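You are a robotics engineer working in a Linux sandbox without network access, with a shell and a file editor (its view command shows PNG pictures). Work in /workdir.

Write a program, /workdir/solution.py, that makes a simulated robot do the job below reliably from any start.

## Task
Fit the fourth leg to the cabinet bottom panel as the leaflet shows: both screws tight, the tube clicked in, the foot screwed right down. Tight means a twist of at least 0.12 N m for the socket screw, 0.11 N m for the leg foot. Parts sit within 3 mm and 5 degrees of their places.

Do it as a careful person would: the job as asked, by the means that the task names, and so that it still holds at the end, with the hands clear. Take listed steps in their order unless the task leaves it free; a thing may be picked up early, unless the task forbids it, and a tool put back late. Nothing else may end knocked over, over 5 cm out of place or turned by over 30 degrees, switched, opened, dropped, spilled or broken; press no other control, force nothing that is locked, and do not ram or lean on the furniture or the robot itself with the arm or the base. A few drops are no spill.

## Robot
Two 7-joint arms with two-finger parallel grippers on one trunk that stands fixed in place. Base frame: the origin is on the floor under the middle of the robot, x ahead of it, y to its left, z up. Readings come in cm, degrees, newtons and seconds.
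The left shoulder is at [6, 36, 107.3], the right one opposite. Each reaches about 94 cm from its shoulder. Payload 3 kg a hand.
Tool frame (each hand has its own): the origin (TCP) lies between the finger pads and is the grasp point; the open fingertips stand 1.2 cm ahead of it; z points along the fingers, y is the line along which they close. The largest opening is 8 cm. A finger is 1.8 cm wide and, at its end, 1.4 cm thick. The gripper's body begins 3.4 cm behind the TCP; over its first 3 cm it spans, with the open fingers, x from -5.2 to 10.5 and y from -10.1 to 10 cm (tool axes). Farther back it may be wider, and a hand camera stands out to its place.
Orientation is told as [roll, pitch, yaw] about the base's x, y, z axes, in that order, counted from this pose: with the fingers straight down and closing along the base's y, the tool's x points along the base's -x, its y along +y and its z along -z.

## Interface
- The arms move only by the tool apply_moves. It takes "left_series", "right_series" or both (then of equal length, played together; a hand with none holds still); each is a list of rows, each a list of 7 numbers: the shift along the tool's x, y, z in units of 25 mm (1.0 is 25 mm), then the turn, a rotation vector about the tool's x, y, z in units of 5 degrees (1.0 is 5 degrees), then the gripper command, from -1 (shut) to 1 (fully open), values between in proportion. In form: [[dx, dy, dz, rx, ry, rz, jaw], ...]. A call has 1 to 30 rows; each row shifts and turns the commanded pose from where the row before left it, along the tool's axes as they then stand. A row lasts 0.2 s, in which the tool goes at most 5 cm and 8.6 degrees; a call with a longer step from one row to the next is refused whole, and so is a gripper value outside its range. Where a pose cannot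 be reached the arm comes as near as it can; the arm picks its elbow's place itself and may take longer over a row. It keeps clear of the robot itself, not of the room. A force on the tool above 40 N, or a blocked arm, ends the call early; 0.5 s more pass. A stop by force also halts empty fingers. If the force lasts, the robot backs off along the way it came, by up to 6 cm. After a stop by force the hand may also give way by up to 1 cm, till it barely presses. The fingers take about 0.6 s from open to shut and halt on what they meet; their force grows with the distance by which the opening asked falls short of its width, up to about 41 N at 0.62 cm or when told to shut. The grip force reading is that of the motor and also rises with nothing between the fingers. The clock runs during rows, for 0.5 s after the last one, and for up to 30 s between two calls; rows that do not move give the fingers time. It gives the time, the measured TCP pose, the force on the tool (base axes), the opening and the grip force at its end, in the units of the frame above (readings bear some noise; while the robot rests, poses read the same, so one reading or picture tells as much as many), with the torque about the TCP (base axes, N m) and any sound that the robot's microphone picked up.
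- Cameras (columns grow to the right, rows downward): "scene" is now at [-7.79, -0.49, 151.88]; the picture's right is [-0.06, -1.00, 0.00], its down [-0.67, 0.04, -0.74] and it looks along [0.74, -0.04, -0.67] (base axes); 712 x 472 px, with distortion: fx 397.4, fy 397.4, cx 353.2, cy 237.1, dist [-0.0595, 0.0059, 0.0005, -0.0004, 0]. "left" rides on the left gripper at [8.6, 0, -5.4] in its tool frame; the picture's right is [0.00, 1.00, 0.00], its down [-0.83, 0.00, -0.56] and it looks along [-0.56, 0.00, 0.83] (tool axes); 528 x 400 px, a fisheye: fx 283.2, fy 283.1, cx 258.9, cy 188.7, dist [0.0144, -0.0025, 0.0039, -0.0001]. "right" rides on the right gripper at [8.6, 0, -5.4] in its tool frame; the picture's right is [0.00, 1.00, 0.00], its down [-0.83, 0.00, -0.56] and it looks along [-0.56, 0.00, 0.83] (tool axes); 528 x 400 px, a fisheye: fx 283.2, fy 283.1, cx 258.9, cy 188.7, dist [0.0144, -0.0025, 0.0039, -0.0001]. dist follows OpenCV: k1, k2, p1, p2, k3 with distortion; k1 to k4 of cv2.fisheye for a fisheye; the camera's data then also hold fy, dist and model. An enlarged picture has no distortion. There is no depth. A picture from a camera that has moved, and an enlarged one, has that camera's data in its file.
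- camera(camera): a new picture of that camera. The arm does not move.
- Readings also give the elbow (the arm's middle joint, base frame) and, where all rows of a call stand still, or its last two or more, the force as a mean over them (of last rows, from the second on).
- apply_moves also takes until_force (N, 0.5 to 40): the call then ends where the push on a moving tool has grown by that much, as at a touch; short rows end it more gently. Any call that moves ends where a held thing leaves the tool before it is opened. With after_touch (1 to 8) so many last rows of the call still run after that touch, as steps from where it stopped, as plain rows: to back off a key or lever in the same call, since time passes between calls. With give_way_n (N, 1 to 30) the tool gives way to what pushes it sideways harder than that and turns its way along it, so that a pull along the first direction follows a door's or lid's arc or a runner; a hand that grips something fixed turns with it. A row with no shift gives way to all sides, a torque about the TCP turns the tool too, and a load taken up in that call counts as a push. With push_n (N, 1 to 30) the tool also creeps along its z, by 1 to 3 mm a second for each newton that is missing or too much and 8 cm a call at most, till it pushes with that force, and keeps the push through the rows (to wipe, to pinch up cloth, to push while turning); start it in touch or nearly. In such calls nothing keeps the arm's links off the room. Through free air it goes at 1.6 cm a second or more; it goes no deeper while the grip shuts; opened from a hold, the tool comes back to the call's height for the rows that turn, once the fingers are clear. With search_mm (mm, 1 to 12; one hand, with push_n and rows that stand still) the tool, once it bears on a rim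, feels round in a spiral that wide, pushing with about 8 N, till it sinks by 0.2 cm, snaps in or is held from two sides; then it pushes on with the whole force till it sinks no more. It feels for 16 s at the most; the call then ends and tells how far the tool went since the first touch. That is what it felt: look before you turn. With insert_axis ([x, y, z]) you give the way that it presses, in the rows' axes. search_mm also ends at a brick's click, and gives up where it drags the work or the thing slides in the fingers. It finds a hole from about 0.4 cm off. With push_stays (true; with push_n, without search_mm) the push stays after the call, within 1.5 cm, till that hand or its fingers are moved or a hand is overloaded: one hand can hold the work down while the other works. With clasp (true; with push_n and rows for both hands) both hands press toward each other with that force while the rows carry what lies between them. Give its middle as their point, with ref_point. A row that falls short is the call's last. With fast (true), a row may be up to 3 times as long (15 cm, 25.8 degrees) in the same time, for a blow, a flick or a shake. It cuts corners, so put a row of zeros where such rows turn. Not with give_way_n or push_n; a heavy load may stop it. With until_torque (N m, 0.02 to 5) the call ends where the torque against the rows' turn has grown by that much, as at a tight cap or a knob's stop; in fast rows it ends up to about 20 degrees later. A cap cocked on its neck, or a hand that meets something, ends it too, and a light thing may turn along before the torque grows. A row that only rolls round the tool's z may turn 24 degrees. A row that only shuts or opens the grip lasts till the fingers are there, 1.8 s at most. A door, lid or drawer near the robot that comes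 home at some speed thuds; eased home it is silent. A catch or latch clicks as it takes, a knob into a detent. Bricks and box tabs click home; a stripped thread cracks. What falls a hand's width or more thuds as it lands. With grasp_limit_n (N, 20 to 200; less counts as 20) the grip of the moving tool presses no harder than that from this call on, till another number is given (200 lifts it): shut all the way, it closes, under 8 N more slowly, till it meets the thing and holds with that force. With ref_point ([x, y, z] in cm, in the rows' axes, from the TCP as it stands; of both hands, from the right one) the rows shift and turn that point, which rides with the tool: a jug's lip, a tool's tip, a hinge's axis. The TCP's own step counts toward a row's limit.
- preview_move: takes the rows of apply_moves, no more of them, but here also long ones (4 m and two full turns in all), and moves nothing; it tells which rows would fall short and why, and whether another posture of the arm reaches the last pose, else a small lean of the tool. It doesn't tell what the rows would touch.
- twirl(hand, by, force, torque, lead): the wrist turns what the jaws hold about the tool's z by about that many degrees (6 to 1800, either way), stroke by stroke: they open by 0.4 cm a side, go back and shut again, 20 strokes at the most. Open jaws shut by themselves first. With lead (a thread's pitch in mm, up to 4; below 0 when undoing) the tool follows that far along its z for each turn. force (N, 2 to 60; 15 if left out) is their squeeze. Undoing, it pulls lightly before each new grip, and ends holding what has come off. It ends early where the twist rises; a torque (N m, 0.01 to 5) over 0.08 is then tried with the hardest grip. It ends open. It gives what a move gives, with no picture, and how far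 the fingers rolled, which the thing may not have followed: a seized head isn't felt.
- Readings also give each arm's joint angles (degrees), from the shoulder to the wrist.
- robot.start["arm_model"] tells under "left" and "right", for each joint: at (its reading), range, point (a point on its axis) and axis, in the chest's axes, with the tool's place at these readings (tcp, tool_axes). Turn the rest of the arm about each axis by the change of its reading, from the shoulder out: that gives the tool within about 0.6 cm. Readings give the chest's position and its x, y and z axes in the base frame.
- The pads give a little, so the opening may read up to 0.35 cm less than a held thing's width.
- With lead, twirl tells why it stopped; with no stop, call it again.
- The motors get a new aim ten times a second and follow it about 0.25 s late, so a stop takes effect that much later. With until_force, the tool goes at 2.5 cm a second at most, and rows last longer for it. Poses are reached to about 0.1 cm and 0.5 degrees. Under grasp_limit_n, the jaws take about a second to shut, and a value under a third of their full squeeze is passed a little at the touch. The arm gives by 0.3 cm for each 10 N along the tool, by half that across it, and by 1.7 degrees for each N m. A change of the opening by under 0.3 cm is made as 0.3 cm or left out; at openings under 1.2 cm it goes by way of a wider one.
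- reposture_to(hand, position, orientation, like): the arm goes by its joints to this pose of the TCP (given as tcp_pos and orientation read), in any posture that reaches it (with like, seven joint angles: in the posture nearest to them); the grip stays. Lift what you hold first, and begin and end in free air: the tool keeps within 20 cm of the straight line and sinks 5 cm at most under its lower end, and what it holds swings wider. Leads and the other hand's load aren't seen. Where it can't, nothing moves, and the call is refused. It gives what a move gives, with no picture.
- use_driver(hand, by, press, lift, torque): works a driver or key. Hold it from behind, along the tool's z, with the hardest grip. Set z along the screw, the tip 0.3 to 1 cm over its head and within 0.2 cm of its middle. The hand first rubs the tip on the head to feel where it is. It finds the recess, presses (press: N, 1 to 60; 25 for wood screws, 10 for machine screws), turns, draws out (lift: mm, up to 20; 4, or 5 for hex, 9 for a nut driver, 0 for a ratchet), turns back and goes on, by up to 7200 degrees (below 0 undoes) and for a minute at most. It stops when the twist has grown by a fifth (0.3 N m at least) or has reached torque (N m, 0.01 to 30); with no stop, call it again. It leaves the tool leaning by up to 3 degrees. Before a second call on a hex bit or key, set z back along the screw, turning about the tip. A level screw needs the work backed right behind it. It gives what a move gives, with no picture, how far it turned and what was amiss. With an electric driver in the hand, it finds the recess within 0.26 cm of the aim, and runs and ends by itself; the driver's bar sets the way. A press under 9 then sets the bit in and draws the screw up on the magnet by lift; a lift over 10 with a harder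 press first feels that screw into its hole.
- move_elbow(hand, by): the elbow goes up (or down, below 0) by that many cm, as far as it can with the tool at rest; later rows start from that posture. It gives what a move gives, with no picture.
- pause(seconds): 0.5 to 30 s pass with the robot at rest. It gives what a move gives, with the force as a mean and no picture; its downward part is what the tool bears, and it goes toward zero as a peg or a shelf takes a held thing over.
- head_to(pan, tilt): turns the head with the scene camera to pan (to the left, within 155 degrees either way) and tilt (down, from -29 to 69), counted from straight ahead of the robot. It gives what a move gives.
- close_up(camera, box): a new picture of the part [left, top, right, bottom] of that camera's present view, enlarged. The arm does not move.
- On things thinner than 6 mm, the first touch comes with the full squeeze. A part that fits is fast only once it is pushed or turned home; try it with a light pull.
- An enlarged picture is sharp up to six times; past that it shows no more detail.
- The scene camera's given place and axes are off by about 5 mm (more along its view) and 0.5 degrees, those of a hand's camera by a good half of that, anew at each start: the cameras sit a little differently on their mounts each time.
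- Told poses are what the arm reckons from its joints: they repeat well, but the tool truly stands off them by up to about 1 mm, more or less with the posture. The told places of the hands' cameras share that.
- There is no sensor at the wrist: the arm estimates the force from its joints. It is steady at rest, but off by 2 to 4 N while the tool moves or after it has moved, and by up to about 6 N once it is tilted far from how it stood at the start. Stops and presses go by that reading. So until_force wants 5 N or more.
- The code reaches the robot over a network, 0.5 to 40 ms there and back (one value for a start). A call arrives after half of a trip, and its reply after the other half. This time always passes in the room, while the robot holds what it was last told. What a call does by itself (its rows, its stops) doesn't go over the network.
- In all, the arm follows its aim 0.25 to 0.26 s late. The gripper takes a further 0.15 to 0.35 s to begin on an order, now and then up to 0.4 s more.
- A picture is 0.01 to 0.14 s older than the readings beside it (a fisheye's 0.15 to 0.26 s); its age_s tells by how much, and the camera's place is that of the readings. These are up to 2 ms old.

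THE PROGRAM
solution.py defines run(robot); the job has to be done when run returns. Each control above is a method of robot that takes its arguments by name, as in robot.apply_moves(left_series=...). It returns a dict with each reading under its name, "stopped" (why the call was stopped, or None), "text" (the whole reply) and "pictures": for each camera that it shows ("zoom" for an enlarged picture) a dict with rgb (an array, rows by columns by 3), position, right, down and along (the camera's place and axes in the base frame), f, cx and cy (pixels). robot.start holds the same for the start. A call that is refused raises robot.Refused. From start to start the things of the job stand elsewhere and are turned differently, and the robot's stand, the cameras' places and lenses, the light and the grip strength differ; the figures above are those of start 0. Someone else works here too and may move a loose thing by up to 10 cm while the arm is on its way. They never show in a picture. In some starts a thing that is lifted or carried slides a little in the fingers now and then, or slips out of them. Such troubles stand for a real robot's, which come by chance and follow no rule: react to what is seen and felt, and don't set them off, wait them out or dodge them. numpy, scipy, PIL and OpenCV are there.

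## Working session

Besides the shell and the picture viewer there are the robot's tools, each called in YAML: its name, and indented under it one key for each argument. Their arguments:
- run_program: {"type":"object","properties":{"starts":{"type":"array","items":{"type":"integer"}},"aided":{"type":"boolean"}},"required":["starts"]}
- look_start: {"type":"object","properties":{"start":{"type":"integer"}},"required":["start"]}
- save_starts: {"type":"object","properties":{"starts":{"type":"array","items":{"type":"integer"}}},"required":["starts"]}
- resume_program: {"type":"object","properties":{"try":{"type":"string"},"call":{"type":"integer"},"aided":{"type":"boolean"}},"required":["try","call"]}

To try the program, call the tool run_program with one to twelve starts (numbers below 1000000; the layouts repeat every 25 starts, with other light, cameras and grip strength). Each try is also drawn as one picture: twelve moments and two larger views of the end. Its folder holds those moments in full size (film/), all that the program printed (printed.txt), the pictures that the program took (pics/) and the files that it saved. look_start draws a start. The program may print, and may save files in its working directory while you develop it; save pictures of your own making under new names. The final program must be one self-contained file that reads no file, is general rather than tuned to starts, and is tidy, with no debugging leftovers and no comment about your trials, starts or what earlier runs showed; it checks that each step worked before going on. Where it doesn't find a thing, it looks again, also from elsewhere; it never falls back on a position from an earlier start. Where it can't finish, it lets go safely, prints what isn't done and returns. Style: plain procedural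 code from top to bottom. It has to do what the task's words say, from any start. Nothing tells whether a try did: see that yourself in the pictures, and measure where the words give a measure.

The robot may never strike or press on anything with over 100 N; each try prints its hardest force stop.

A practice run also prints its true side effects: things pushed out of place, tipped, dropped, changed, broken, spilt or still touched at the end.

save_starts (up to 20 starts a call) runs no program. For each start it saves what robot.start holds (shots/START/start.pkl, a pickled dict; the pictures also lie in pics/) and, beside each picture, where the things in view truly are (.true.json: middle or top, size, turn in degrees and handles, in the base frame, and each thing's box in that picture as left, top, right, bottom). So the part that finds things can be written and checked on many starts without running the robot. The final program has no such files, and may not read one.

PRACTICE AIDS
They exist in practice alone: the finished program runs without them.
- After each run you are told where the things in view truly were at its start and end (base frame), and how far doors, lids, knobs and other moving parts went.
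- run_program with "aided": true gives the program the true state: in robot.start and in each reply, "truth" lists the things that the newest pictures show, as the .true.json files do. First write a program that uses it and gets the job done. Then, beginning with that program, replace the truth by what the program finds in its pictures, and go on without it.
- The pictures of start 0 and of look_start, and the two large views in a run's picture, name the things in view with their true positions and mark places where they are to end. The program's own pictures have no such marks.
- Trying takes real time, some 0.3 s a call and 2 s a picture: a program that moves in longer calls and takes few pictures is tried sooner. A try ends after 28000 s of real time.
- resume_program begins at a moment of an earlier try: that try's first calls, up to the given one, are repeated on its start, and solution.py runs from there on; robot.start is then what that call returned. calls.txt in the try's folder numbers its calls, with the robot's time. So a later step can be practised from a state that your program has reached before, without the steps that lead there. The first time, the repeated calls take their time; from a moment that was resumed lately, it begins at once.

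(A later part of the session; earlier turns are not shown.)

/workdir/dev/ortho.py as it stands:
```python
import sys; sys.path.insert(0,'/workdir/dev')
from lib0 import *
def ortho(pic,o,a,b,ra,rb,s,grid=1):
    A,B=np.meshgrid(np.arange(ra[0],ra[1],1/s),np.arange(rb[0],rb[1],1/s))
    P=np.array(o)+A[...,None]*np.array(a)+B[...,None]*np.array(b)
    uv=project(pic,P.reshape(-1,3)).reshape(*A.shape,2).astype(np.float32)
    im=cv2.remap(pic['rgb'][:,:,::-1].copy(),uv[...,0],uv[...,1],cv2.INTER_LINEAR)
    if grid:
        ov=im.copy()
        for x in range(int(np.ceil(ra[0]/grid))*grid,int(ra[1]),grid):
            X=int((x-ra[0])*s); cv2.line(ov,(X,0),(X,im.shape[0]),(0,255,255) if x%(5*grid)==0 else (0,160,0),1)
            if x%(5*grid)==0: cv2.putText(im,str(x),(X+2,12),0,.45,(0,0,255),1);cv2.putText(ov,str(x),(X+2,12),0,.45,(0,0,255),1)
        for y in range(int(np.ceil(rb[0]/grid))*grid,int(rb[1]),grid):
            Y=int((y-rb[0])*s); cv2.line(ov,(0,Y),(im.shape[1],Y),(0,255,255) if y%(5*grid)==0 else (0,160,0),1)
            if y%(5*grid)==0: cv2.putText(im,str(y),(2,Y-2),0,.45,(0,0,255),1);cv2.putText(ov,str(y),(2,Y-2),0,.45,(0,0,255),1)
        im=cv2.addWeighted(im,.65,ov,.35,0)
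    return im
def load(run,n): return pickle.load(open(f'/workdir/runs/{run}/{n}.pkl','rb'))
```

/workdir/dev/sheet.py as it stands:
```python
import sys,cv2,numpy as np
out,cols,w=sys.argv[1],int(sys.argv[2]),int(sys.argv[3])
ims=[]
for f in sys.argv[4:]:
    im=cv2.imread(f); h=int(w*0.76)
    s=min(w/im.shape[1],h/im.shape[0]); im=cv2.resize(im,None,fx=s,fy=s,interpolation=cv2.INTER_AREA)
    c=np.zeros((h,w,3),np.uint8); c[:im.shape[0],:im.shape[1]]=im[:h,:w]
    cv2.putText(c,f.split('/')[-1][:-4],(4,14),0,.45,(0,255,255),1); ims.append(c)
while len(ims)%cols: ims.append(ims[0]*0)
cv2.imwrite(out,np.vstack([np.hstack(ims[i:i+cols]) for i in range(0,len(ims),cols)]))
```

```bash
cd /workdir; cat src/b_vision.py; cat dev/v2b.py; cat dev/v1.py; cat dev/v2.py; cat dev/data.py
```

```text
# ---------------------------------------------------------------- pictures

def camera_pose(picture):
    pose = shift(*picture['position'])
    pose[:3, :3] = Rotation.from_matrix(np.transpose([picture[key] for key in ('right', 'down', 'along')])).as_matrix()
    return pose


def project(view, points):
    local = (np.asarray(points) - view['pose'][:3, 3]) @ view['pose'][:3, :3]
    return local[..., :2] / np.maximum(local[..., 2:], 0.5) * view['f'] + view['centre']


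def back_project(view, pixels, height):
    """The points at that height which show at the pixels."""
    flat = (np.atleast_2d(pixels) - view['centre']) / view['f']
    rays = np.c_[flat, np.ones(len(flat))] @ view['pose'][:3, :3].T
    eye = view['pose'][:3, 3]
    return eye + rays * ((height - eye[2]) / np.minimum(rays[:, 2:], -1e-3))


def in_picture(view, points, border=0):
    pixels = project(view, points)
    return np.all((pixels >= border) & (pixels < np.array(view['light'].shape[::-1]) - 1 - border), axis=-1)


def make_view(picture):
    """An enlarged picture with its camera, as logarithms of brightness and of two colour ratios."""
    colour = np.log(cv2.GaussianBlur(picture['rgb'].astype(np.float32), (0, 0), 1.0) + 4)
    return dict(pose=camera_pose(picture), f=picture['f'], centre=np.array([picture['cx'], picture['cy']]),
                light=colour.mean(2), warm=colour[..., 0] - colour[..., 2], red=colour[..., 0] - colour[..., 1])


def above(values, level, softness):
    return np.clip((values - level) / softness, -1, 1)


def colour_evidence(view):
    """For each colour, how much each pixel speaks for it (1) or against it (-1).

    Colours are judged against the blue table top, which takes out the light's strength and cast.
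    """
    smooth = cv2.blur(view['warm'], (7, 7))
    lit = view['light'] > np.median(view['light']) - 0.7
    blue = lit & (smooth < np.percentile(smooth[lit], 4) + 0.08)
    light, warm, red = (view[key] - np.median(view[key][blue]) for key in ('light', 'warm', 'red'))
    table = np.minimum(-above(cv2.blur(warm, (3, 3)), 0.115, 0.05), above(light, -1.3, 0.2))
    plain = np.minimum(-table, np.maximum(-above(warm, 0.52, 0.1), -above(light, -1.3, 0.2)))
    tinted = above(warm, 0.58, 0.1)
    wood = np.minimum(tinted, -above(red, 0.56, 0.06))
    evidence = {
        'white': np.minimum(plain, above(light, 0.42, 0.1)),
        'grey': np.minimum.reduce([plain, -above(light, 0.5, 0.1), np.maximum(above(light, -0.45, 0.15), 0.6)]),
        'black': np.minimum(plain, -above(light, -0.15, 0.15)),
        'wood': np.minimum(wood, 0.7 - 0.3 * above(light, 0.1, 0.15)),
        'lit wood': np.minimum(wood, 0.5 + 0.5 * above(light, 0.1, 0.15)),
        'orange': np.minimum.reduce([tinted, above(red, 0.5, 0.05), -above(red, 1.0, 0.1)]),
        'red': above(red, 1.0, 0.15),
    }
    # Another thing may stand in front, so only bare table speaks fully against a colour.
    evidence = {key: np.maximum(value, -0.65 - 0.35 * table) for key, value in evidence.items()}
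    return dict(evidence, any=-0.3 * table, table=table)


def paint(view, parts, pose):
    """The picture region that the parts cover, and for each of its pixels the number of the part."""
    outlines = [project(view, apply(pose, part['outline'])) for part in parts]
    size = view['light'].shape[::-1]
    low = np.clip(np.min([points.min(0) for points in outlines], 0), 0, np.subtract(size, 1)).astype(int)
    high = np.clip(np.max([points.max(0) for points in outlines], 0) + 2, low + 1, size).astype(int)
    labels = np.zeros((high - low)[::-1], np.uint8)
    for number, points in enumerate(outlines, 1):
        hull = cv2.convexHull(np.round(np.clip(points - low, -3e4, 3e4) * 16).astype(np.int32))
        cv2.fillConvexPoly(labels, hull, number, shift=4)
    return (slice(low[1], high[1]), slice(low[0], high[0])), labels


def agreement(view, evidence, parts, pose):
    """The evidence summed over the shape's picture, and the area that this picture has."""
    region, labels = paint(view, parts, pose)
    total = area = 0.0
    for number, part in enumerate(parts, 1):
        mask = cv2.compare(labels, number, cv2.CMP_EQ)
        count = cv2.countNonZero(mask)
        total += count * cv2.mean(evidence[part['colour']][region], mask)[0]
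        area += count * (part['colour'] != 'any')
    return total, max(area, 1.0)


def silhouette(view, parts, pose, margin=0):
    region, labels = paint(view, parts, pose)
    mask = np.zeros(view['light'].shape, np.uint8)
    mask[region] = labels > 0
    return cv2.dilate(mask, np.ones((2 * margin + 1,) * 2, np.uint8)) > 0


def refine(view, evidence, parts, posed, steps, tolerance=0.02, stiffness=0.0):
    """Fit the shape, whose pose is posed(values). Gives the pose and the share of it that agrees."""
    steps = np.array(steps, float)
    area = agreement(view, evidence, parts, posed(0 * steps))[1]

    def misfit(values):
        return stiffness * values @ values - agreement(view, evidence, parts, posed(values * steps))[0] / area

    values = 0 * steps
    for size in (1.0, 0.3):
        simplex = values + size * np.vstack([0 * steps, np.eye(len(steps))])
        values = minimize(misfit, values, method='Nelder-Mead', options=dict(
            initial_simplex=simplex, xatol=tolerance, fatol=1.0, maxfev=60 * len(steps))).x
    total, area = agreement(view, evidence, parts, posed(values * steps))
    return posed(values * steps), total / area


def slid(pose):
    """The poses that a thing takes when it is shifted and turned on a level top."""
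    return lambda values: shift(*values[:2]) @ about(pose[:3, 3], turn(Z, values[2])) @ pose


def refine_standing(view, evidence, name, pose):
    extent = np.ptp(outline(name, pose), axis=0)[:2].max()
    return refine(view, evidence, SHAPES[name], slid(pose), (0.8, 0.8, 100 / extent), tolerance=0.05)


def search(view, evidence, name, stances, places):
    """Try the thing at all places, in all its stances and headings, and refine the best of them."""
    parts = [part for part in SHAPES[name] if part['colour'] != 'any']
    main = max(parts, key=lambda part: len(part['inner']))
    limit = np.array(view['light'].shape[::-1]) - 1

    def sample(part, pose, spots):
        pixels = project(view, spots[:, None] + apply(pose, part['inner']))
        inside = np.all((pixels >= 0) & (pixels <= limit), axis=-1)
        pixels = np.clip(pixels, 0, limit).astype(int)
        return evidence[part['colour']][pixels[..., 1], pixels[..., 0]] * inside

    fits = []
    for stance in stances:
        spots = np.c_[places, np.zeros(len(places))]
        spots = spots[np.mean(sample(main, stance, spots) > 0, axis=1) > 0.15]
        tries = []
        for yaw in range(0, 360, 12) if len(spots) else ():
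            pose = turn(Z, yaw) @ stance
            scores = np.hstack([sample(part, pose, spots) for part in parts]).mean(1)
            tries.append((scores.max(), shift(*spots[scores.argmax()]) @ pose))
        chosen = []
        for score, pose in sorted(tries, key=lambda item: -item[0]):
            if len(chosen) < 3 and all(distance(pose, other) > 3 or norm(turn_vector(inv(pose) @ other)) > 40
                                       for other in chosen):
                chosen.append(pose)
        fits += [refine_standing(view, evidence, name, pose) for pose in chosen]
    return max(fits, default=(None, -1.0), key=lambda fit: agreement(view, evidence, SHAPES[name], fit[0])[0])


def explain(view, evidence, name, pose, margin=2):
    """Take the pixels that a thing accounts for out of the evidence for other things."""
    for colour in {part['colour'] for part in SHAPES[name]} - {'white'}:
        parts = [part for part in SHAPES[name] if part['colour'] == colour]
        mask = silhouette(view, parts, pose, margin)
        for key in ('wood', 'lit wood') if 'wood' in colour else ('grey', 'black', 'orange'):
            evidence[key][mask] = np.minimum(evidence[key][mask], -0.2)


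def grid(x_range, y_range, step):
    return np.mgrid[x_range[0]:x_range[1]:step, y_range[0]:y_range[1]:step].reshape(2, -1).T


# ---------------------------------------------------------------- what is where

PLACES = {}                                   # pose of each thing that no hand holds
HELD = {}                                     # hand: name of the thing and its pose in the tool frame
EDGES = {}                                    # the table top's near, right and left edge
SEARCH_ORDER = ['panel', 'driver', 'tool block', 'parts block', 'screw block',
                'socket', 'screwdriver', 'foot', 'tube']
BACK_EDGE = 101.0                             # the leaflet stands behind this


def on_table(points, margin):
    x, y = np.asarray(points)[..., 0], np.asarray(points)[..., 1]
    return ((x > EDGES['near'] + margin) & (x < BACK_EDGE)
            & (y > EDGES['right'] + margin) & (y < EDGES['left'] - margin))


def table_evidence(view):
    """Colour evidence without the floor, the walls and the leaflet."""
    evidence = colour_evidence(view)
    rows, columns = np.indices(view['light'].shape)
    ground = back_project(view, np.c_[columns.ravel(), rows.ravel()], TABLE)
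    if not EDGES:
        bare = cv2.erode(evidence['table'], np.ones((5, 5))).ravel() > 0.5
        (near, right, _), (_, left, _) = np.percentile(ground[bare], (0.1, 99.9), axis=0)
        EDGES.update(near=near, right=right, left=left)
    outside = ~on_table(ground, -1.0).reshape(rows.shape)
    for key in ('white', 'grey', 'black', 'wood', 'lit wood', 'orange'):
        evidence[key][outside] = np.minimum(evidence[key][outside], -0.2)
    return evidence


def open_places(name, near=None, radius=np.inf):
    """Places on the table where the thing could be."""
    places = grid((EDGES['near'], BACK_EDGE), (EDGES['right'], EDGES['left']), 1.4)
    if name == 'tool block' and 'driver' in PLACES:
        near, radius = PLACES['driver'], 3.5
    return places if near is None else places[norm(places - near[:2, 3], axis=1) < radius]


def seek(view, evidence, names, near=None, radius=np.inf):
    """Search for the things one after the other. Gives their poses and the evidence that these collect."""
    evidence = {key: value.copy() for key, value in evidence.items()}
    found, total = {}, 0.0
    for name in names:
        pose, share = search(view, evidence, name, STANCES[name], open_places(name, near, radius))
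        if share > 0.25:
            found[name] = pose
            total += agreement(view, evidence, SHAPES[name], pose)[0]
            explain(view, evidence, name, pose)
    return found, total


from v2 import *
W={};ims=[]
for s in range(24):
    pics,tr=survey(s); tr=alltruth(s); p=stitch(pics); t0=time.time(); v=make_view(p); EDGES.clear(); PLACES.clear(); e=table_evidence(v)
    for names in [[n] for n in SEARCH_ORDER[:-2]]+[['foot','tube']]:
        f,_=max((seek(v,e,o) for o in itertools.permutations(names)),key=lambda r:r[1])
        for n in f: PLACES[n]=f[n]; explain(v,e,n,f[n])
    out=''; th=dict(PLACES)
    for n in NAMES:
        if n not in th: out+=f' {n} NONE'; continue
        t=T(tr,NAMES[n]); c=apply(th[n],(lambda o:(o.min(0)+o.max(0))/2)(outline(n,np.eye(4))))
        d=(c-t[0]['centre'])[:2] if t else np.zeros(2)
        if n=='panel': d0=d
        elif t: out+=f' {n[:6]} {norm(d-d0):.1f}'
        if n in('foot','tube','socket'): out+=f'/{angle_between(th[n][:3,2],Z)-t[0]["tilt"]:.0f}'
    print(s,f'{time.time()-t0:.1f}s',out); ims.append(overlay(p,v,th)[90:400]); W[s]=(th,dict(EDGES),d0)
pickle.dump(W,open('/workdir/dev/worlds.pkl','wb'))
cv2.imwrite('/workdir/my/a.png',np.vstack([np.hstack([ims[i] for i in r]) for r in((2,9),(10,13),(15,12))]))
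import sys,time; sys.path.insert(0,'/workdir/dev')
from data import *
exec(open('/workdir/src/a_shapes.py').read()+open('/workdir/src/b_vision.py').read())
np.set_printoptions(precision=1,suppress=True,linewidth=220)
def overlay(pic,view,things):
    im=pic['rgb'][...,::-1].copy()
    for n,p in things.items():
        if p is None: continue
        for part in SHAPES[n.rstrip(' 12')]:
            h=cv2.convexHull(np.round(np.clip(project(view,apply(p,part['outline'])),-3e3,3e3)*16).astype(np.int32))
            cv2.polylines(im,[h],True,(0,255,255),1,cv2.LINE_AA,4)
    return im
if __name__=='__main__':
  pics,tr=survey(int(sys.argv[1])); v=make_view(pics[2]); e=colour_evidence(v); v2=make_view(pics[1]); e2=colour_evidence(v2)
  ims=[cv2.resize(((e[k]+1)*127).astype(np.uint8),None,fx=.6,fy=.6) for k in('table','grey','black','wood','red')]+[cv2.resize(((e2[k]+1)*127).astype(np.uint8),None,fx=.6,fy=.6) for k in('white','black','orange','grey')]
  cv2.imwrite('/workdir/my/a.png',np.vstack([np.hstack(ims[i:i+3]) for i in(0,3,6)]))
from v1 import *
def stitch(pics):
    L,R=pics[1:]; p=dict(L); f=560.; v=make_view(L)
    a=project(v,[[53,66,74],[53,-60,74],[100,0,98]]); flat=(a-v['centre'])/v['f']
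    f=712/(flat[1,0]-flat[0,0]); p['f']=f; p['cx']=-flat[0,0]*f; p['cy']=237-f*(flat[0,1]+flat[2,1])/2
    u,w=np.meshgrid(np.arange(712),np.arange(475)); out=np.zeros((475,712,3),np.uint8)+60
    for q in (L,R):
        mx=((u-p['cx'])/f*q['f']+q['cx']).astype(np.float32); my=((w-p['cy'])/f*q['f']+q['cy']).astype(np.float32)
        ok=(mx>=0)&(mx<711)&(my>=0)&(my<474); out[ok]=cv2.remap(q['rgb'],mx,my,cv2.INTER_LINEAR)[ok]
    p['rgb']=out; return p
NAMES={'panel':'cabinet bottom panel','driver':'electric cross screwdriver','tool block':'tool block','parts block':'leg parts block','screw block':'screw block','screwdriver':'cross screwdriver','socket':'leg socket','foot':'leg foot','tube':'leg tube'}
def alltruth(s):
    tr=list(survey(s)[1]); d=json.load(open(sorted(glob.glob(f'/workdir/shots/{s}/pics/*scene.true.json'))[0])); return tr+(d if isinstance(d,list) else d['things'])
if __name__=='__main__':
  ims=[];W={}
  for s in range(24):
    pics,tr=survey(s); tr=alltruth(s); p=stitch(pics); t0=time.time(); v=make_view(p); e=colour_evidence(v)
    tab=back_project(v,np.argwhere(cv2.erode(e['table'],np.ones((5,5)))>.5)[:,::-1],74); lo,hi=np.percentile(tab,[.1,99.9],axis=0)
    places=grid((lo[0]+1,100),(lo[1]+2,hi[1]-2),1.5); th={}; out=''
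    for n in NAMES:
        th[n],q=search(v,e,n,STANCES[n],places)
        if th[n] is None: out+=f' {n} NONE'; continue
        explain(v,e,n,th[n]); t=T(tr,NAMES[n])
        o=outline(n,th[n]); c=apply(th[n],(lambda o:(o.min(0)+o.max(0))/2)(outline(n,np.eye(4))))
        d=(c-t[0]['centre'])[:2] if t else np.zeros(2)
        if n=='panel': d0=d; out+=f' {d} yaw{wrap(heading(th[n][:3,0])-t[0]["yaw"]):.0f}'
        out+=f' {n[:6]} {norm(d-d0) if t else -1:.1f}/{q:.2f}'
        if n in('foot','tube'): out+=f'/{angle_between(th[n][:3,2],Z)-t[0]["tilt"]:.0f}'
    print(s,f'{time.time()-t0:.1f}s',lo[:2],f'{hi[1]:.0f}',out); ims.append(overlay(p,v,th)[90:400]); W[s]=th
  pickle.dump(W,open('/workdir/dev/worlds.pkl','wb'))
  cv2.imwrite('/workdir/my/a.png',np.vstack([np.hstack([ims[i] for i in r]) for r in((0,9),(10,13),(15,18))]))
import pickle,glob,json,numpy as np
def survey(s):
    f=glob.glob(f'/workdir/runs/02[12]_start{25+s}/survey.pkl')[0]
    return pickle.load(open(f,'rb'))
def T(tr,name): return [t for t in tr if t['name']==name]
```

```bash
cd /workdir; cat dev/lib0.py; cat dev/e14.py; cat dev/b.sh
```

```text
import numpy as np, cv2, pickle
from scipy.spatial.transform import Rotation as Rot
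R0=np.diag([-1.,1,-1])
S={}
def rot(axis,deg):
    a=np.array(axis,float); return Rot.from_rotvec(a/np.linalg.norm(a)*np.radians(deg)).as_matrix()
def note(r):
    S.update({k:v for k,v in r.items() if k not in('pictures',)})
    if r.get('stopped'): print('STOPPED',r['stopped'])
    return r
def init(robot):
    S['robot']=robot; note(robot.start); S['jaw']={'left':1,'right':1}
    for h in('left','right'):
        if S[h+'_grip_force']>5: S['jaw'][h]=-1
def pose(h):
    return np.array(S[h+'_tcp_pos'],float), Rot.from_euler('xyz',S[h+'_orientation'],degrees=True).as_matrix()@R0
def ori(yaw=0,tilt=0):
    "tilt>0: fingers lean away from camera side (camera goes down)"
    return rot([0,0,1],yaw)@rot([0,1,0],-tilt)@R0
def rows_to(h,p,R,step=4.0,ang=8.0,start=None):
    p0,Rc=start or pose(h)
    rv=Rot.from_matrix(Rc.T@R).as_rotvec()
    n=int(max(1,np.ceil(np.linalg.norm(p-p0)/step),np.ceil(np.degrees(np.linalg.norm(rv))/ang)))
    rows=[];dR=Rot.from_rotvec(rv/n).as_matrix()
    for i in range(n):
        rows.append(list(Rc.T@(p-p0)/n/2.5)+list(np.degrees(rv)/n/5)+[S['jaw'][h]]);Rc=Rc@dR
    return rows
def go(h,p,R=None,step=4.0,ang=8.0,**kw):
    p=np.array(p,float)
    if R is None:R=pose(h)[1]
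    rows=rows_to(h,p,R,step,ang)
    for i in range(0,len(rows),30):
        r=note(S['robot'].apply_moves(**{h+'_series':[[float(x) for x in w] for w in rows[i:i+30]]},**kw))
        for k in r:
            if 'reach' in k or 'short' in k: print(k,r[k])
        if r['stopped']:break
    return r
def jaw(h,w,**kw):
    S['jaw'][h]=w/4-1
    return note(S['robot'].apply_moves(**{h+'_series':[[0,0,0,0,0,0,S['jaw'][h]]]},**kw))
def show(h,tag=''):
    print(tag,h,S[h+'_tcp_pos'],S[h+'_orientation'],'F',S[h+'_force'],'M',S[h+'_moment'],'w',S[h+'_grip_width'],S[h+'_grip_force'],'q',S[h+'_joint angles'])
def cam(c):
    r=S['robot'].camera(camera=c); 
    if 'truth' in r:S['truth']=r['truth']
    return r['pictures'][c]
def zoom(c,box):
    W,H=(712,472) if c=='scene' else (528,400); r=S['robot'].close_up(camera=c,box=[int(b) for b in np.clip(box,0,[W,H,W,H])]); return r['pictures']['zoom']
def project(pic,P):
    P=np.atleast_2d(P)-pic['position']
    x,y,z=P@pic['right'],P@pic['down'],P@pic['along']
    k=pic.get('dist')
    if pic.get('model')=='fisheye':
        r=np.hypot(x,y)+1e-9;t=np.arctan2(r,z);s=t*(1+k[0]*t**2+k[1]*t**4+k[2]*t**6+k[3]*t**8)/r
        u,v=x*s,y*s
    else:
        u,v=x/z,y/z
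        if k is not None:
            r2=u*u+v*v;g=1+k[0]*r2+k[1]*r2**2+k[4]*r2**3
            u,v=u*g+2*k[2]*u*v+k[3]*(r2+2*u*u),v*g+k[2]*(r2+2*v*v)+2*k[3]*u*v
    return np.stack([pic['f']*u+pic['cx'],pic.get('fy',pic['f'])*v+pic['cy']],-1)
def zoom_at(c,pic,P,half):
    u,v=project(pic,P)[0]; return zoom(c,[u-half*1.32,v-half,u+half*1.32,v+half])
def truth(name):
    return [t for t in S['truth'] if t['name']==name] if isinstance(S['truth'],list) else [t for t in S['truth']['things'] if t['name']==name]
def chain(h,q):
    m=S['arm_model'][h]; R=np.eye(3); t=np.array([0,0,107.3]); pts=[];axs=[]
    for a,p,d in zip(np.array(m['axis']),np.array(m['point']),np.radians(np.array(q)-m['at'])):
        pts.append(R@p+t); axs.append(R@a)
        Q=cv2.Rodrigues(a/np.linalg.norm(a)*d)[0]; t=t+R@(p-Q@p); R=R@Q
    return R@m['tcp']+t, R@np.array(m['tool_axes']).T, np.array(pts), np.array(axs)
def ik(h,p,R,q):
    lo,hi=np.array(S['arm_model'][h]['range']).T; q=np.array(q,float)
    for i in range(60):
        pp,RR,pts,axs=chain(h,q)
        e=np.r_[p-pp,20*cv2.Rodrigues(R@RR.T)[0].ravel()]
        if np.linalg.norm(e)<.05: return q
        J=np.vstack([np.cross(axs,pp-pts).T,20*axs.T])
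        d=np.degrees(J.T@np.linalg.solve(J@J.T+1*np.eye(6),e)); d*=min(1,15/np.abs(d).max())
        q=np.clip(q+d,lo+2,hi-2); q[3]=max(q[3],27)
    return None
CAMP=np.array([8.6,0,-5.4]); CAMR=np.array([[0,1,0],[-.827,0,-.562],[-.562,0,.827]]).T
def look_pose(eye,target,right):
    a=np.array(target,float)-eye; a/=np.linalg.norm(a); r=np.array(right,float); r-=a*(a@r); r/=np.linalg.norm(r)
    R=np.c_[r,np.cross(a,r),a]@CAMR.T; u,_,v=np.linalg.svd(R); R=u@v
    return np.array(eye)-R@CAMP,R
def eul(R): return [float(x) for x in Rot.from_matrix(R@R0).as_euler('xyz',degrees=True)]
def repost(h,p,R,like=None):
    kw={} if like is None else {'like':[float(x) for x in like]}
    return note(S['robot'].reposture_to(hand=h,position=[float(x) for x in p],orientation=eul(R),**kw))
def keep(name,*a): pickle.dump(a,open(name+'.pkl','wb'))
def full(r): print({k:v for k,v in r.items() if k not in ('text','pictures','truth') and not k.startswith(('left_','right_','chest','head','left joints','right joints'))})
def push(h,n=2,**kw):
    r=note(S['robot'].apply_moves(**{h+'_series':[[0,0,0,0,0,0,S['jaw'][h]]]*n},**kw)); full(r); show(h); return r
def tell(*names):
    for n in names:
        for t in truth(n): print('   ',n,t['centre'],t.get('yaw'),t.get('tilt'),t.get('foot_top_z'))
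def exact(h,p,R,**kw):
    go(h,p,R,**kw); go(h,p,R,step=.5)
import time
class Timed:
    def __init__(s,r): s.r=r; s.start=r.start; s.Refused=r.Refused; s.log=[]
    def __getattr__(s,n):
        def f(**k):
            t=time.time(); t0=S.get('time_s',0); r=getattr(s.r,n)(**k); s.log.append((n[:5],round(r.get('time_s',t0)-t0,1),round(time.time()-t,1))); return r
        return f
def run(robot):
    init(robot)
    L=rows_to('left',np.array([40,55,104.]),ori(0),4.8); Rr=rows_to('right',np.array([40,-55,104.]),ori(0),4.8)
    n=max(len(L),len(Rr)); z=[0,0,0,0,0,0,1]
    L+= [z]*(n-len(L)); Rr+=[z]*(n-len(Rr))
    f=lambda a:[[float(x) for x in w] for w in a]
    r=note(robot.apply_moves(left_series=f(L),right_series=f(Rr)))
    r=note(robot.head_to(pan=0,tilt=42))
    p=cam('scene'); out=[p]
    for y0,y1 in((-8,64),(-56,14)):
        uv=project(p,[[x,y,z] for x,z in((53,74),(100,74),(95,98)) for y in(y0,y1)])
        out.append(zoom('scene',np.r_[uv.min(0),uv.max(0)]))
    keep('survey',out,S['truth'])
#!/bin/bash
cd /workdir/dev; cat "$@" > ../solution.py; python3 -m py_compile ../solution.py
```

View /workdir/my/a.png

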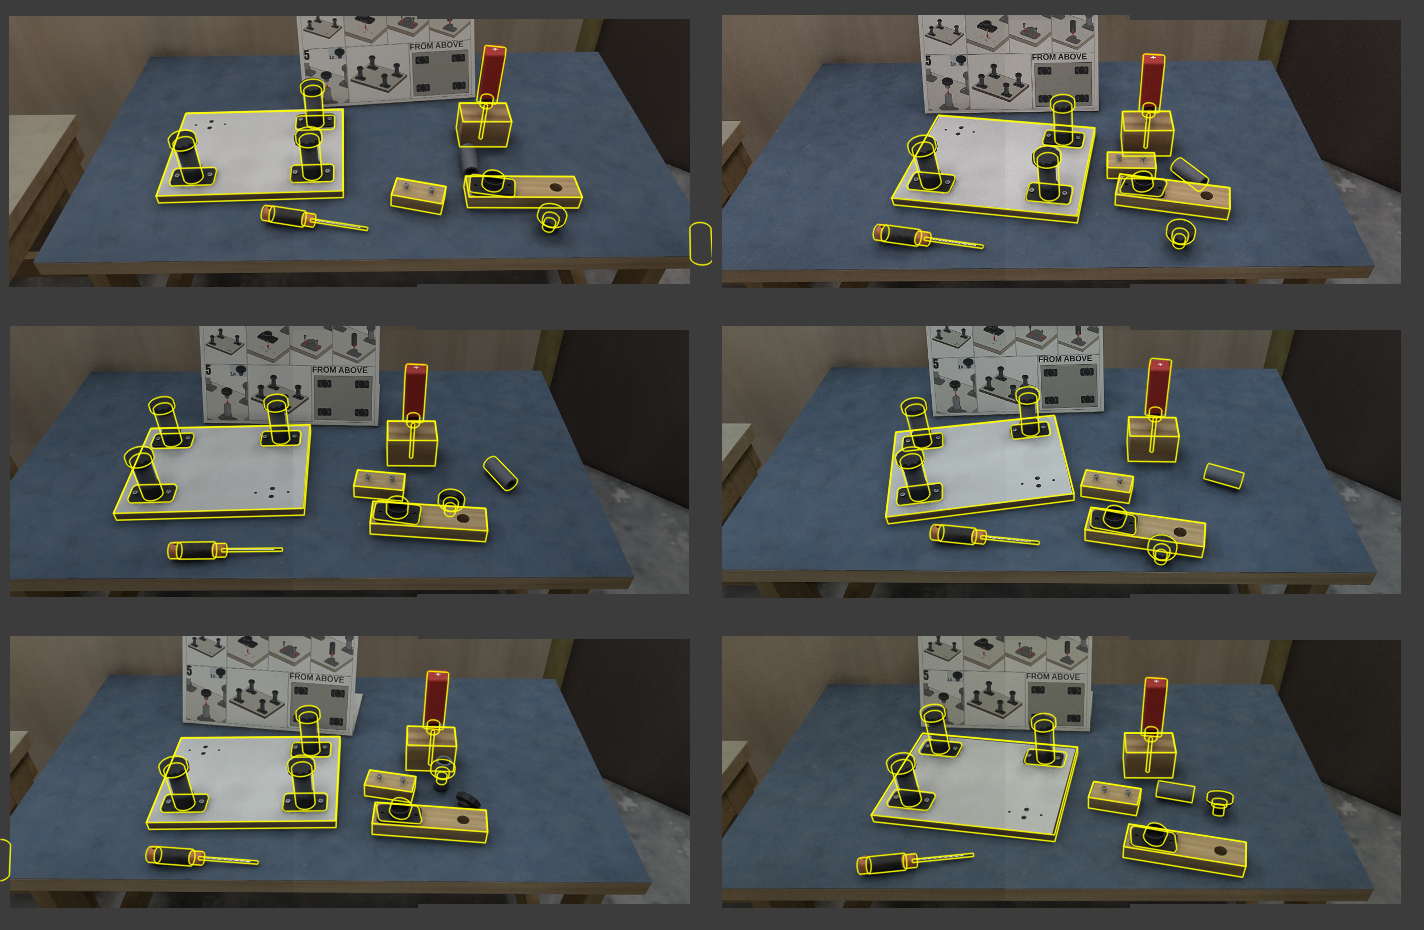

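```bash
cd /workdir; ls runs; ls runs/015_start6 runs/015_start6/pics | head -80; cat dev/v3.py; cat dev/t3.py | head -60
```

```text
003_start0
004_start2
005_start2
006_start2
007_start2
008_start2
009_start2
010_start6
011_start6
012_start6
013_start6
014_start6
015_start6
016_start6
017_start6
018_start6
019_start6
020_start6
021_start25
021_start26
021_start27
021_start28
021_start29
021_start30
021_start31
021_start32
021_start33
021_start34
021_start35
021_start36
022_start37
022_start38
022_start39
022_start40
022_start41
022_start42
022_start43
022_start44
022_start45
022_start46
022_start47
022_start48
runs/015_start6:
calls.txt
film
film.png
pics
printed.txt
solution.py

runs/015_start6/pics:
096_left.json
096_left.png
100_zoom.json
100_zoom.png
103_zoom.json
103_zoom.png
from v2 import *
np.set_printoptions(precision=2)
W=pickle.load(open('worlds.pkl','rb'))
for s in (0,1,4,7,8,10,12,14,19,20,21,22):
    pics,tr=survey(s); p=stitch(pics); v=make_view(p); e=colour_evidence(v); ref=np.array([np.median(v[k][e['table']>.9]) for k in('light','warm','red')])
    def S(n,P):
        u,w=project(v,apply(W[s][n],P)).round().astype(int); return np.array([np.median(v[k][w-1:w+2,u-1:u+2]) for k in('light','warm','red')])-ref
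    print(s,'or',S('screwdriver',[0,0,-4.3]),S('screwdriver',[0,0,3.9]),'hand',S('screwdriver',[0,0,0]),'top',S('parts block',[0,0,3]),'side',S('tool block',[0,0,0]),'red',S('driver',[0,0,16]))
from ortho import *
d=pickle.load(open('/workdir/shots/2/start.pkl','rb')); S.update(d)
np.set_printoptions(precision=0,suppress=True,linewidth=200)
for x,y in((66,8),(70,8),(70,14),(66,18),(72,4)):
  for az in (30,50):
    z=103
    q=ik('right',np.array([x,y,z]),ori(az,62),[30,45,-10,90,-10,-15,20])
    l=ik('left',np.array([x,y,z+10.5]),ori(az-180),[15,30,10,70,0,70,-100])
    print(x,y,az,q,l)
```

```bash
cd /workdir; grep -h STOPPED runs/0[01]*/printed.txt | sed 's/[0-9.]\+/N/g' | sort | uniq -c | sort -rn | cut -c1-260; grep -h "went since\|would fall\|heard" runs/0[01]*/printed.txt | cut -c1-420 | sed 's/[0-9.]\+/N/g' | sort | uniq | head -20; for d in runs/00[4-9]* runs/01*; do echo $d $(ls $d/pics/*.png 2>/dev/null | xargs -n1 basename | tr '\n' ' '); done
```

```text
      6 STOPPED stopped in row N (left hand): the force on the tool changed by as much as was asked; the commanded pose now lies on the row's line, as far along as the tool got
      3 STOPPED the bit has found no recess
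      1 STOPPED the twist has grown
      1 STOPPED the grip shut on nothing
      1 STOPPED stopped in row N (right hand): the held thing left the tool; the commanded pose is now the measured one
      1 STOPPED stopped in row N (right hand): the force on the tool changed by as much as was asked; the commanded pose now lies on the row's line, as far along as the tool got
      1 STOPPED stopped in row N (left hand): it sank and bears again, or is held from two sides; the commanded pose is now the measured one
      1 STOPPED nothing hangs on the bit
dict_keys(['stopped', 'text', 'left hand would fall short', 'truth', 'pictures'])
left hand would fall short: row N, N, N, N, N (row N: the arm is stretched; short by N cm and N degrees; no clear posture reaches the last pose from here)
{'stopped': 'stopped in row N (left hand): it sank and bears again, or is held from two sides; the commanded pose is now the measured one', 'time_s': N, 'the left tool went since the first touch': [-N, N, -N], 'stopped in row N (left hand)': 'it sank and bears again, or is held from two sides; the commanded pose is now the measured one'}
{'stopped': 'the grip shut on nothing', 'time_s': N, 'heard': 'thud, thud', 'fingers rolled': N, 'strokes': N}
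{'stopped': 'the twist has grown', 'time_s': N, 'heard': 'click', 'turned': N}
{'stopped': None, 'time_s': N, 'heard': 'snap'}
{'stopped': None, 'time_s': N, 'the left tool went since the first touch': [-N, N, -N]}
runs/004_start2 000_left.png 000_right.png 000_scene.png 003_left.png 004_scene.png
runs/005_start2 000_left.png 000_right.png 000_scene.png 003_scene.png 004_zoom.png 006_scene.png 007_zoom.png 009_scene.png 010_zoom.png 014_right.png 015_zoom.png 018_right.png 019_zoom.png 021_right.png 022_zoom.png 025_right.png 026_zoom.png 028_right.png
runs/006_start2 000_left.png 000_right.png 000_scene.png 020_left.png 023_left.png 024_zoom.png 026_left.png 033_scene.png
runs/007_start2 000_left.png 000_right.png 000_scene.png 005_left.png 006_zoom.png 009_left.png 010_zoom.png 014_left.png 015_zoom.png 016_zoom.png 019_zoom.png 023_scene.png 024_zoom.png
runs/008_start2 000_left.png 000_right.png 000_scene.png 004_right.png
runs/009_start2 000_left.png 000_right.png 000_scene.png 004_right.png 005_zoom.png 009_right.png 014_left.png 015_zoom.png 016_zoom.png 019_left.png 020_zoom.png 021_zoom.png 024_left.png 028_scene.png 029_zoom.png 032_left.png 033_zoom.png
runs/010_start6 000_left.png 000_right.png 000_scene.png 004_left.png 005_zoom.png 009_left.png 010_zoom.png 014_left.png 015_zoom.png 018_left.png 019_zoom.png 023_left.png 024_zoom.png 027_left.png 028_zoom.png 032_left.png 033_zoom.png 036_left.png 037_zoom.png 044_right.png 045_zoom.png 051_right.png 052_zoom.png 056_right.png 057_zoom.png 059_right.png 060_zoom.png 063_right.png 064_zoom.png 066_right.png 067_zoom.png 070_right.png 071_zoom.png 073_right.png 074_zoom.png
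runs/011_start6 000_left.png 000_right.png 000_scene.png 011_left.png 017_left.png 032_right.png 050_left.png
runs/012_start6 051_left.png 052_left.png 056_zoom.png 059_zoom.png 064_zoom.png 067_zoom.png 072_zoom.png 075_zoom.png 080_zoom.png 083_zoom.png
runs/013_start6 052_left.png 058_right.png 059_zoom.png 062_zoom.png 064_zoom.png 069_zoom.png 071_zoom.png 073_zoom.png
runs/014_start6 043_zoom.png 048_zoom.png 050_zoom.png 054_zoom.png 063_zoom.png 068_zoom.png 070_zoom.png 074_zoom.png
runs/015_start6 096_left.png 100_zoom.png 103_zoom.png
runs/016_start6 042_left.png 049_left.png 055_left.png 066_left.png
runs/017_start6 057_left.png 059_left.png 070_left.png 074_left.png 077_left.png 080_left.png
runs/018_start6 047_left.png 048_zoom.png 057_left.png 066_left.png 069_left.png 079_left.png 084_left.png 087_left.png
runs/019_start6 050_right.png 059_left.png 060_zoom.png 068_left.png 073_left.png 075_left.png 085_left.png 090_left.png 093_left.png
```

```bash
cd /workdir; cat dev/e5.py dev/e6.py | head -90; cat dev/e9.py | head -70
```

```text
def run(robot):
    init(robot)
    go('right',[55,-40,104],ori(0))
    pc=np.array([82.6,27.8,0]); H=pc+rot([0,0,1],-93)@[12,-9.5,75.8]
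    views=[]
    for yaw,h in((0,14),(60,10),(-60,16),(-120,10),(-170,14),(-90,20),(0,7)):
        R=ori(yaw); go('left',H+[0,0,max(h,15)],R) ; go('left',H+[0,0,h],R)
        p=cam('left'); views.append((p,zoom_at('left',p,H,min(120,1300/(h+5))),pose('left')))
    keep('holes',*views)
    go('left',H+[0,0,20],ori(0)); 
    L=pc+rot([0,0,1],-93)@[-12,-9.5,75.8]
    go('left',L+[0,0,20],ori(0)); p=cam('left'); keep('leg',p,zoom_at('left',p,L+[0,0,5],80))
    go('left',[50,45,104],ori(0))
    T=np.array([81.3,-19.5,75.7]); v=[]
    for az in (0,180):
      for t in truth('leg tube'): print(t)
    for eye,r in(([76,-32,86],[-1,0,0]),([76,-8,86],[1,0,0])):
        pp,R=look_pose(eye,T,r); print(pp,eul(R))
        go('right',np.r_[pp[:2],104],ori(0))
        q=ik('right',pp,R,S['right_joint angles']); print(q)
        go('right',np.r_[pp[:2],104],R); go('right',pp,R); show('right')
        p=cam('right'); v.append(zoom_at('right',p,T,90))
        go('right',np.r_[pp[:2],104],R)
    keep('tube',*v)
    v=[]
    for C in([67.7,-5.8,78],[77.6,-1.7,78],[60,-18.1,77]):
      for yaw in(0,-90):
        go('right',np.array(C)+[-5,-3,13],ori(yaw)); p=cam('right'); v.append(zoom_at('right',p,C,75))
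    keep('parts',*v)
def run(robot):
    init(robot)
    go('right',[55,-40,104],ori(0))
    C=np.array([67.7,-5.8,0]); H=np.array([73.25,16.1,0]); hy=-92.5
    R=ori(-86)
    go('left',C+[0,0,90],R); exact('left',C+[0,0,82],R); show('left'); note(robot.pause(seconds=.5)); show('left')
    go('left',C+[0,0,79.0],R,step=1); show('left'); jaw('left',0); show('left')
    go('left',C+[0,0,86],R,step=2); show('left')
    p=cam('left'); keep('sock',p,pose('left')); tell('leg socket')
    R=ori(hy)
    go('left',H+[0,0,86],R); exact('left',H+[.15,0.1,79.5],R)
    push('left',push_n=15,search_mm=5)
    p=cam('left'); tell('leg socket','cabinet bottom panel')
    jaw('left',6); go('left',H+[0,0,95],R); 
    go('left',[55,35,104],ori(0))
    # screw block
    B=np.array([77.6,-1.7,76.6]); R=ori(78-180,0); R=rot([-.44,.9,0],-15)@R
    go('right',B+[0,0,14],R); show('right'); go('right',B,R,step=2,until_force=8); show('right'); jaw('right',0); show('right')
    g=pose('right')
    go('right',g[0]+[0,0,7],g[1]); go('right',g[0]+[-17,5,7],g[1]); go('right',g[0]+[-17,5,-.3],g[1],step=1,until_force=6); show('right')
    jaw('right',7); go('right',g[0]+[-17,5,15],g[1]); cam('right'); tell('socket screw','screw block')
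    # driver
    D=np.array([89.5,-9,0]); R=ori(8,62)
    go('right',[74,-14,102],ori(8,45)); show('right')
    go('right',D+[-8,-1,94],R); show('right')
    go('right',D+[-.8,-.1,89.2],R,step=1,until_force=6); show('right')
    jaw('right',0); show('right')
    g=pose('right')
    go('right',g[0]+[0,0,9],R,step=1.5); show('right')
    go('right',[68,0,100],ori(50,62)); show('right')
    c=pose('right')[0]+rot([0,0,1],50)@[.8,0,0]
    repost('left',c+[0,0,16],ori(-130)); show('left')
    go('left',c+[0,0,5.2],ori(-130),step=1,until_force=6); show('left')
    jaw('left',0); jaw('right',8); show('left')
    go('right',pose('right')[0]+rot([0,0,1],50)@[-12,0,0]); show('right')
    go('right',[55,-40,104],ori(0))
    cam('left'); tell('electric cross screwdriver','socket screw'); print(truth('electric cross screwdriver shaft'))
def run(robot):
    robot=Timed(robot); T=time.time()
    init(robot)
    go('right',[55,-30,100],ori(0))
    for k,(sc,hole) in enumerate((([61.4,5.6,78.3],[73.35,19.6,76.4]),([60.3,.8,78.3],[73.05,13.0,76.4]))):
        sc=np.array(sc); hole=np.array(hole); R=ori(-92.5)
        S['jaw']['left']=-.4
        go('left',sc+[0,-.1,12],R); exact('left',sc+[0,-.1,2.5],R); go('left',sc+[0,-.1,.3],R,step=1); jaw('left',0); show('left')
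        go('left',sc+[0,-.1,3],R,step=1); go('left',sc+[0,0,9],R)
        z=zoom('left',[200,260,318,349]); tell('socket screw'); show('left')
        go('left',hole+[0,0,11],R); exact('left',hole+[0,0,2.9],R); show('left')
        z=zoom('left',[200,240,318,329]); tell('socket screw')
        r=note(robot.apply_moves(left_series=[[0,0,.04,0,0,0,-1]]*15,until_force=5)); full(r); show('left')
        z=zoom('left',[200,240,318,329]); tell('socket screw')
        jaw('left',2.2); go('left',hole+[0,0,8],R,step=2)
        z=zoom('left',[200,160,318,249]); tell('socket screw')
    go('left',[55,35,104],ori(0))
    D=np.array([89.5,-9,0]); R=ori(0,62)
    go('right',[74,-12,102],ori(0,45)); show('right')
    go('right',D+[-8,0,94],R); show('right')
    go('right',D+[-.8,0,89.2],R,step=2); show('right')
    jaw('right',0); show('right')
    g=pose('right')
    go('right',g[0]+[0,0,9],R,step=1.5); show('right')
    go('right',[70,-2,100],ori(40,62)); show('right')
    c=pose('right')[0]+rot([0,0,1],40)@[.8,0,0]
    S['jaw']['left']=1;jaw('left',8)
    repost('left',c+[0,0,16],ori(-140)); show('left')
    go('left',c+[0,0,5.2],ori(-140),step=2); show('left')
    jaw('left',0); jaw('right',8); show('left')
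    go('right',pose('right')[0]+rot([0,0,1],40)@[-8,0,0]); show('right')
    go('right',[55,-40,104],ori(0))
    cam('left'); tell('electric cross screwdriver','socket screw'); print(truth('electric cross screwdriver shaft'))
    print(robot.log,time.time()-T)
```

```bash
cd /workdir; R=runs/010_start6/pics; python3 dev/sheet.py my/a.png 4 440 $R/005_zoom.png $R/019_zoom.png $R/033_zoom.png $R/057_zoom.png $R/064_zoom.png $R/071_zoom.png $R/045_zoom.png $R/052_zoom.png runs/014_start6/pics/043_zoom.png runs/014_start6/pics/048_zoom.png runs/014_start6/pics/050_zoom.png runs/014_start6/pics/054_zoom.png runs/015_start6/pics/100_zoom.png runs/015_start6/pics/103_zoom.png runs/009_start2/pics/005_zoom.png runs/009_start2/pics/029_zoom.png
```

```text
(no output)
```

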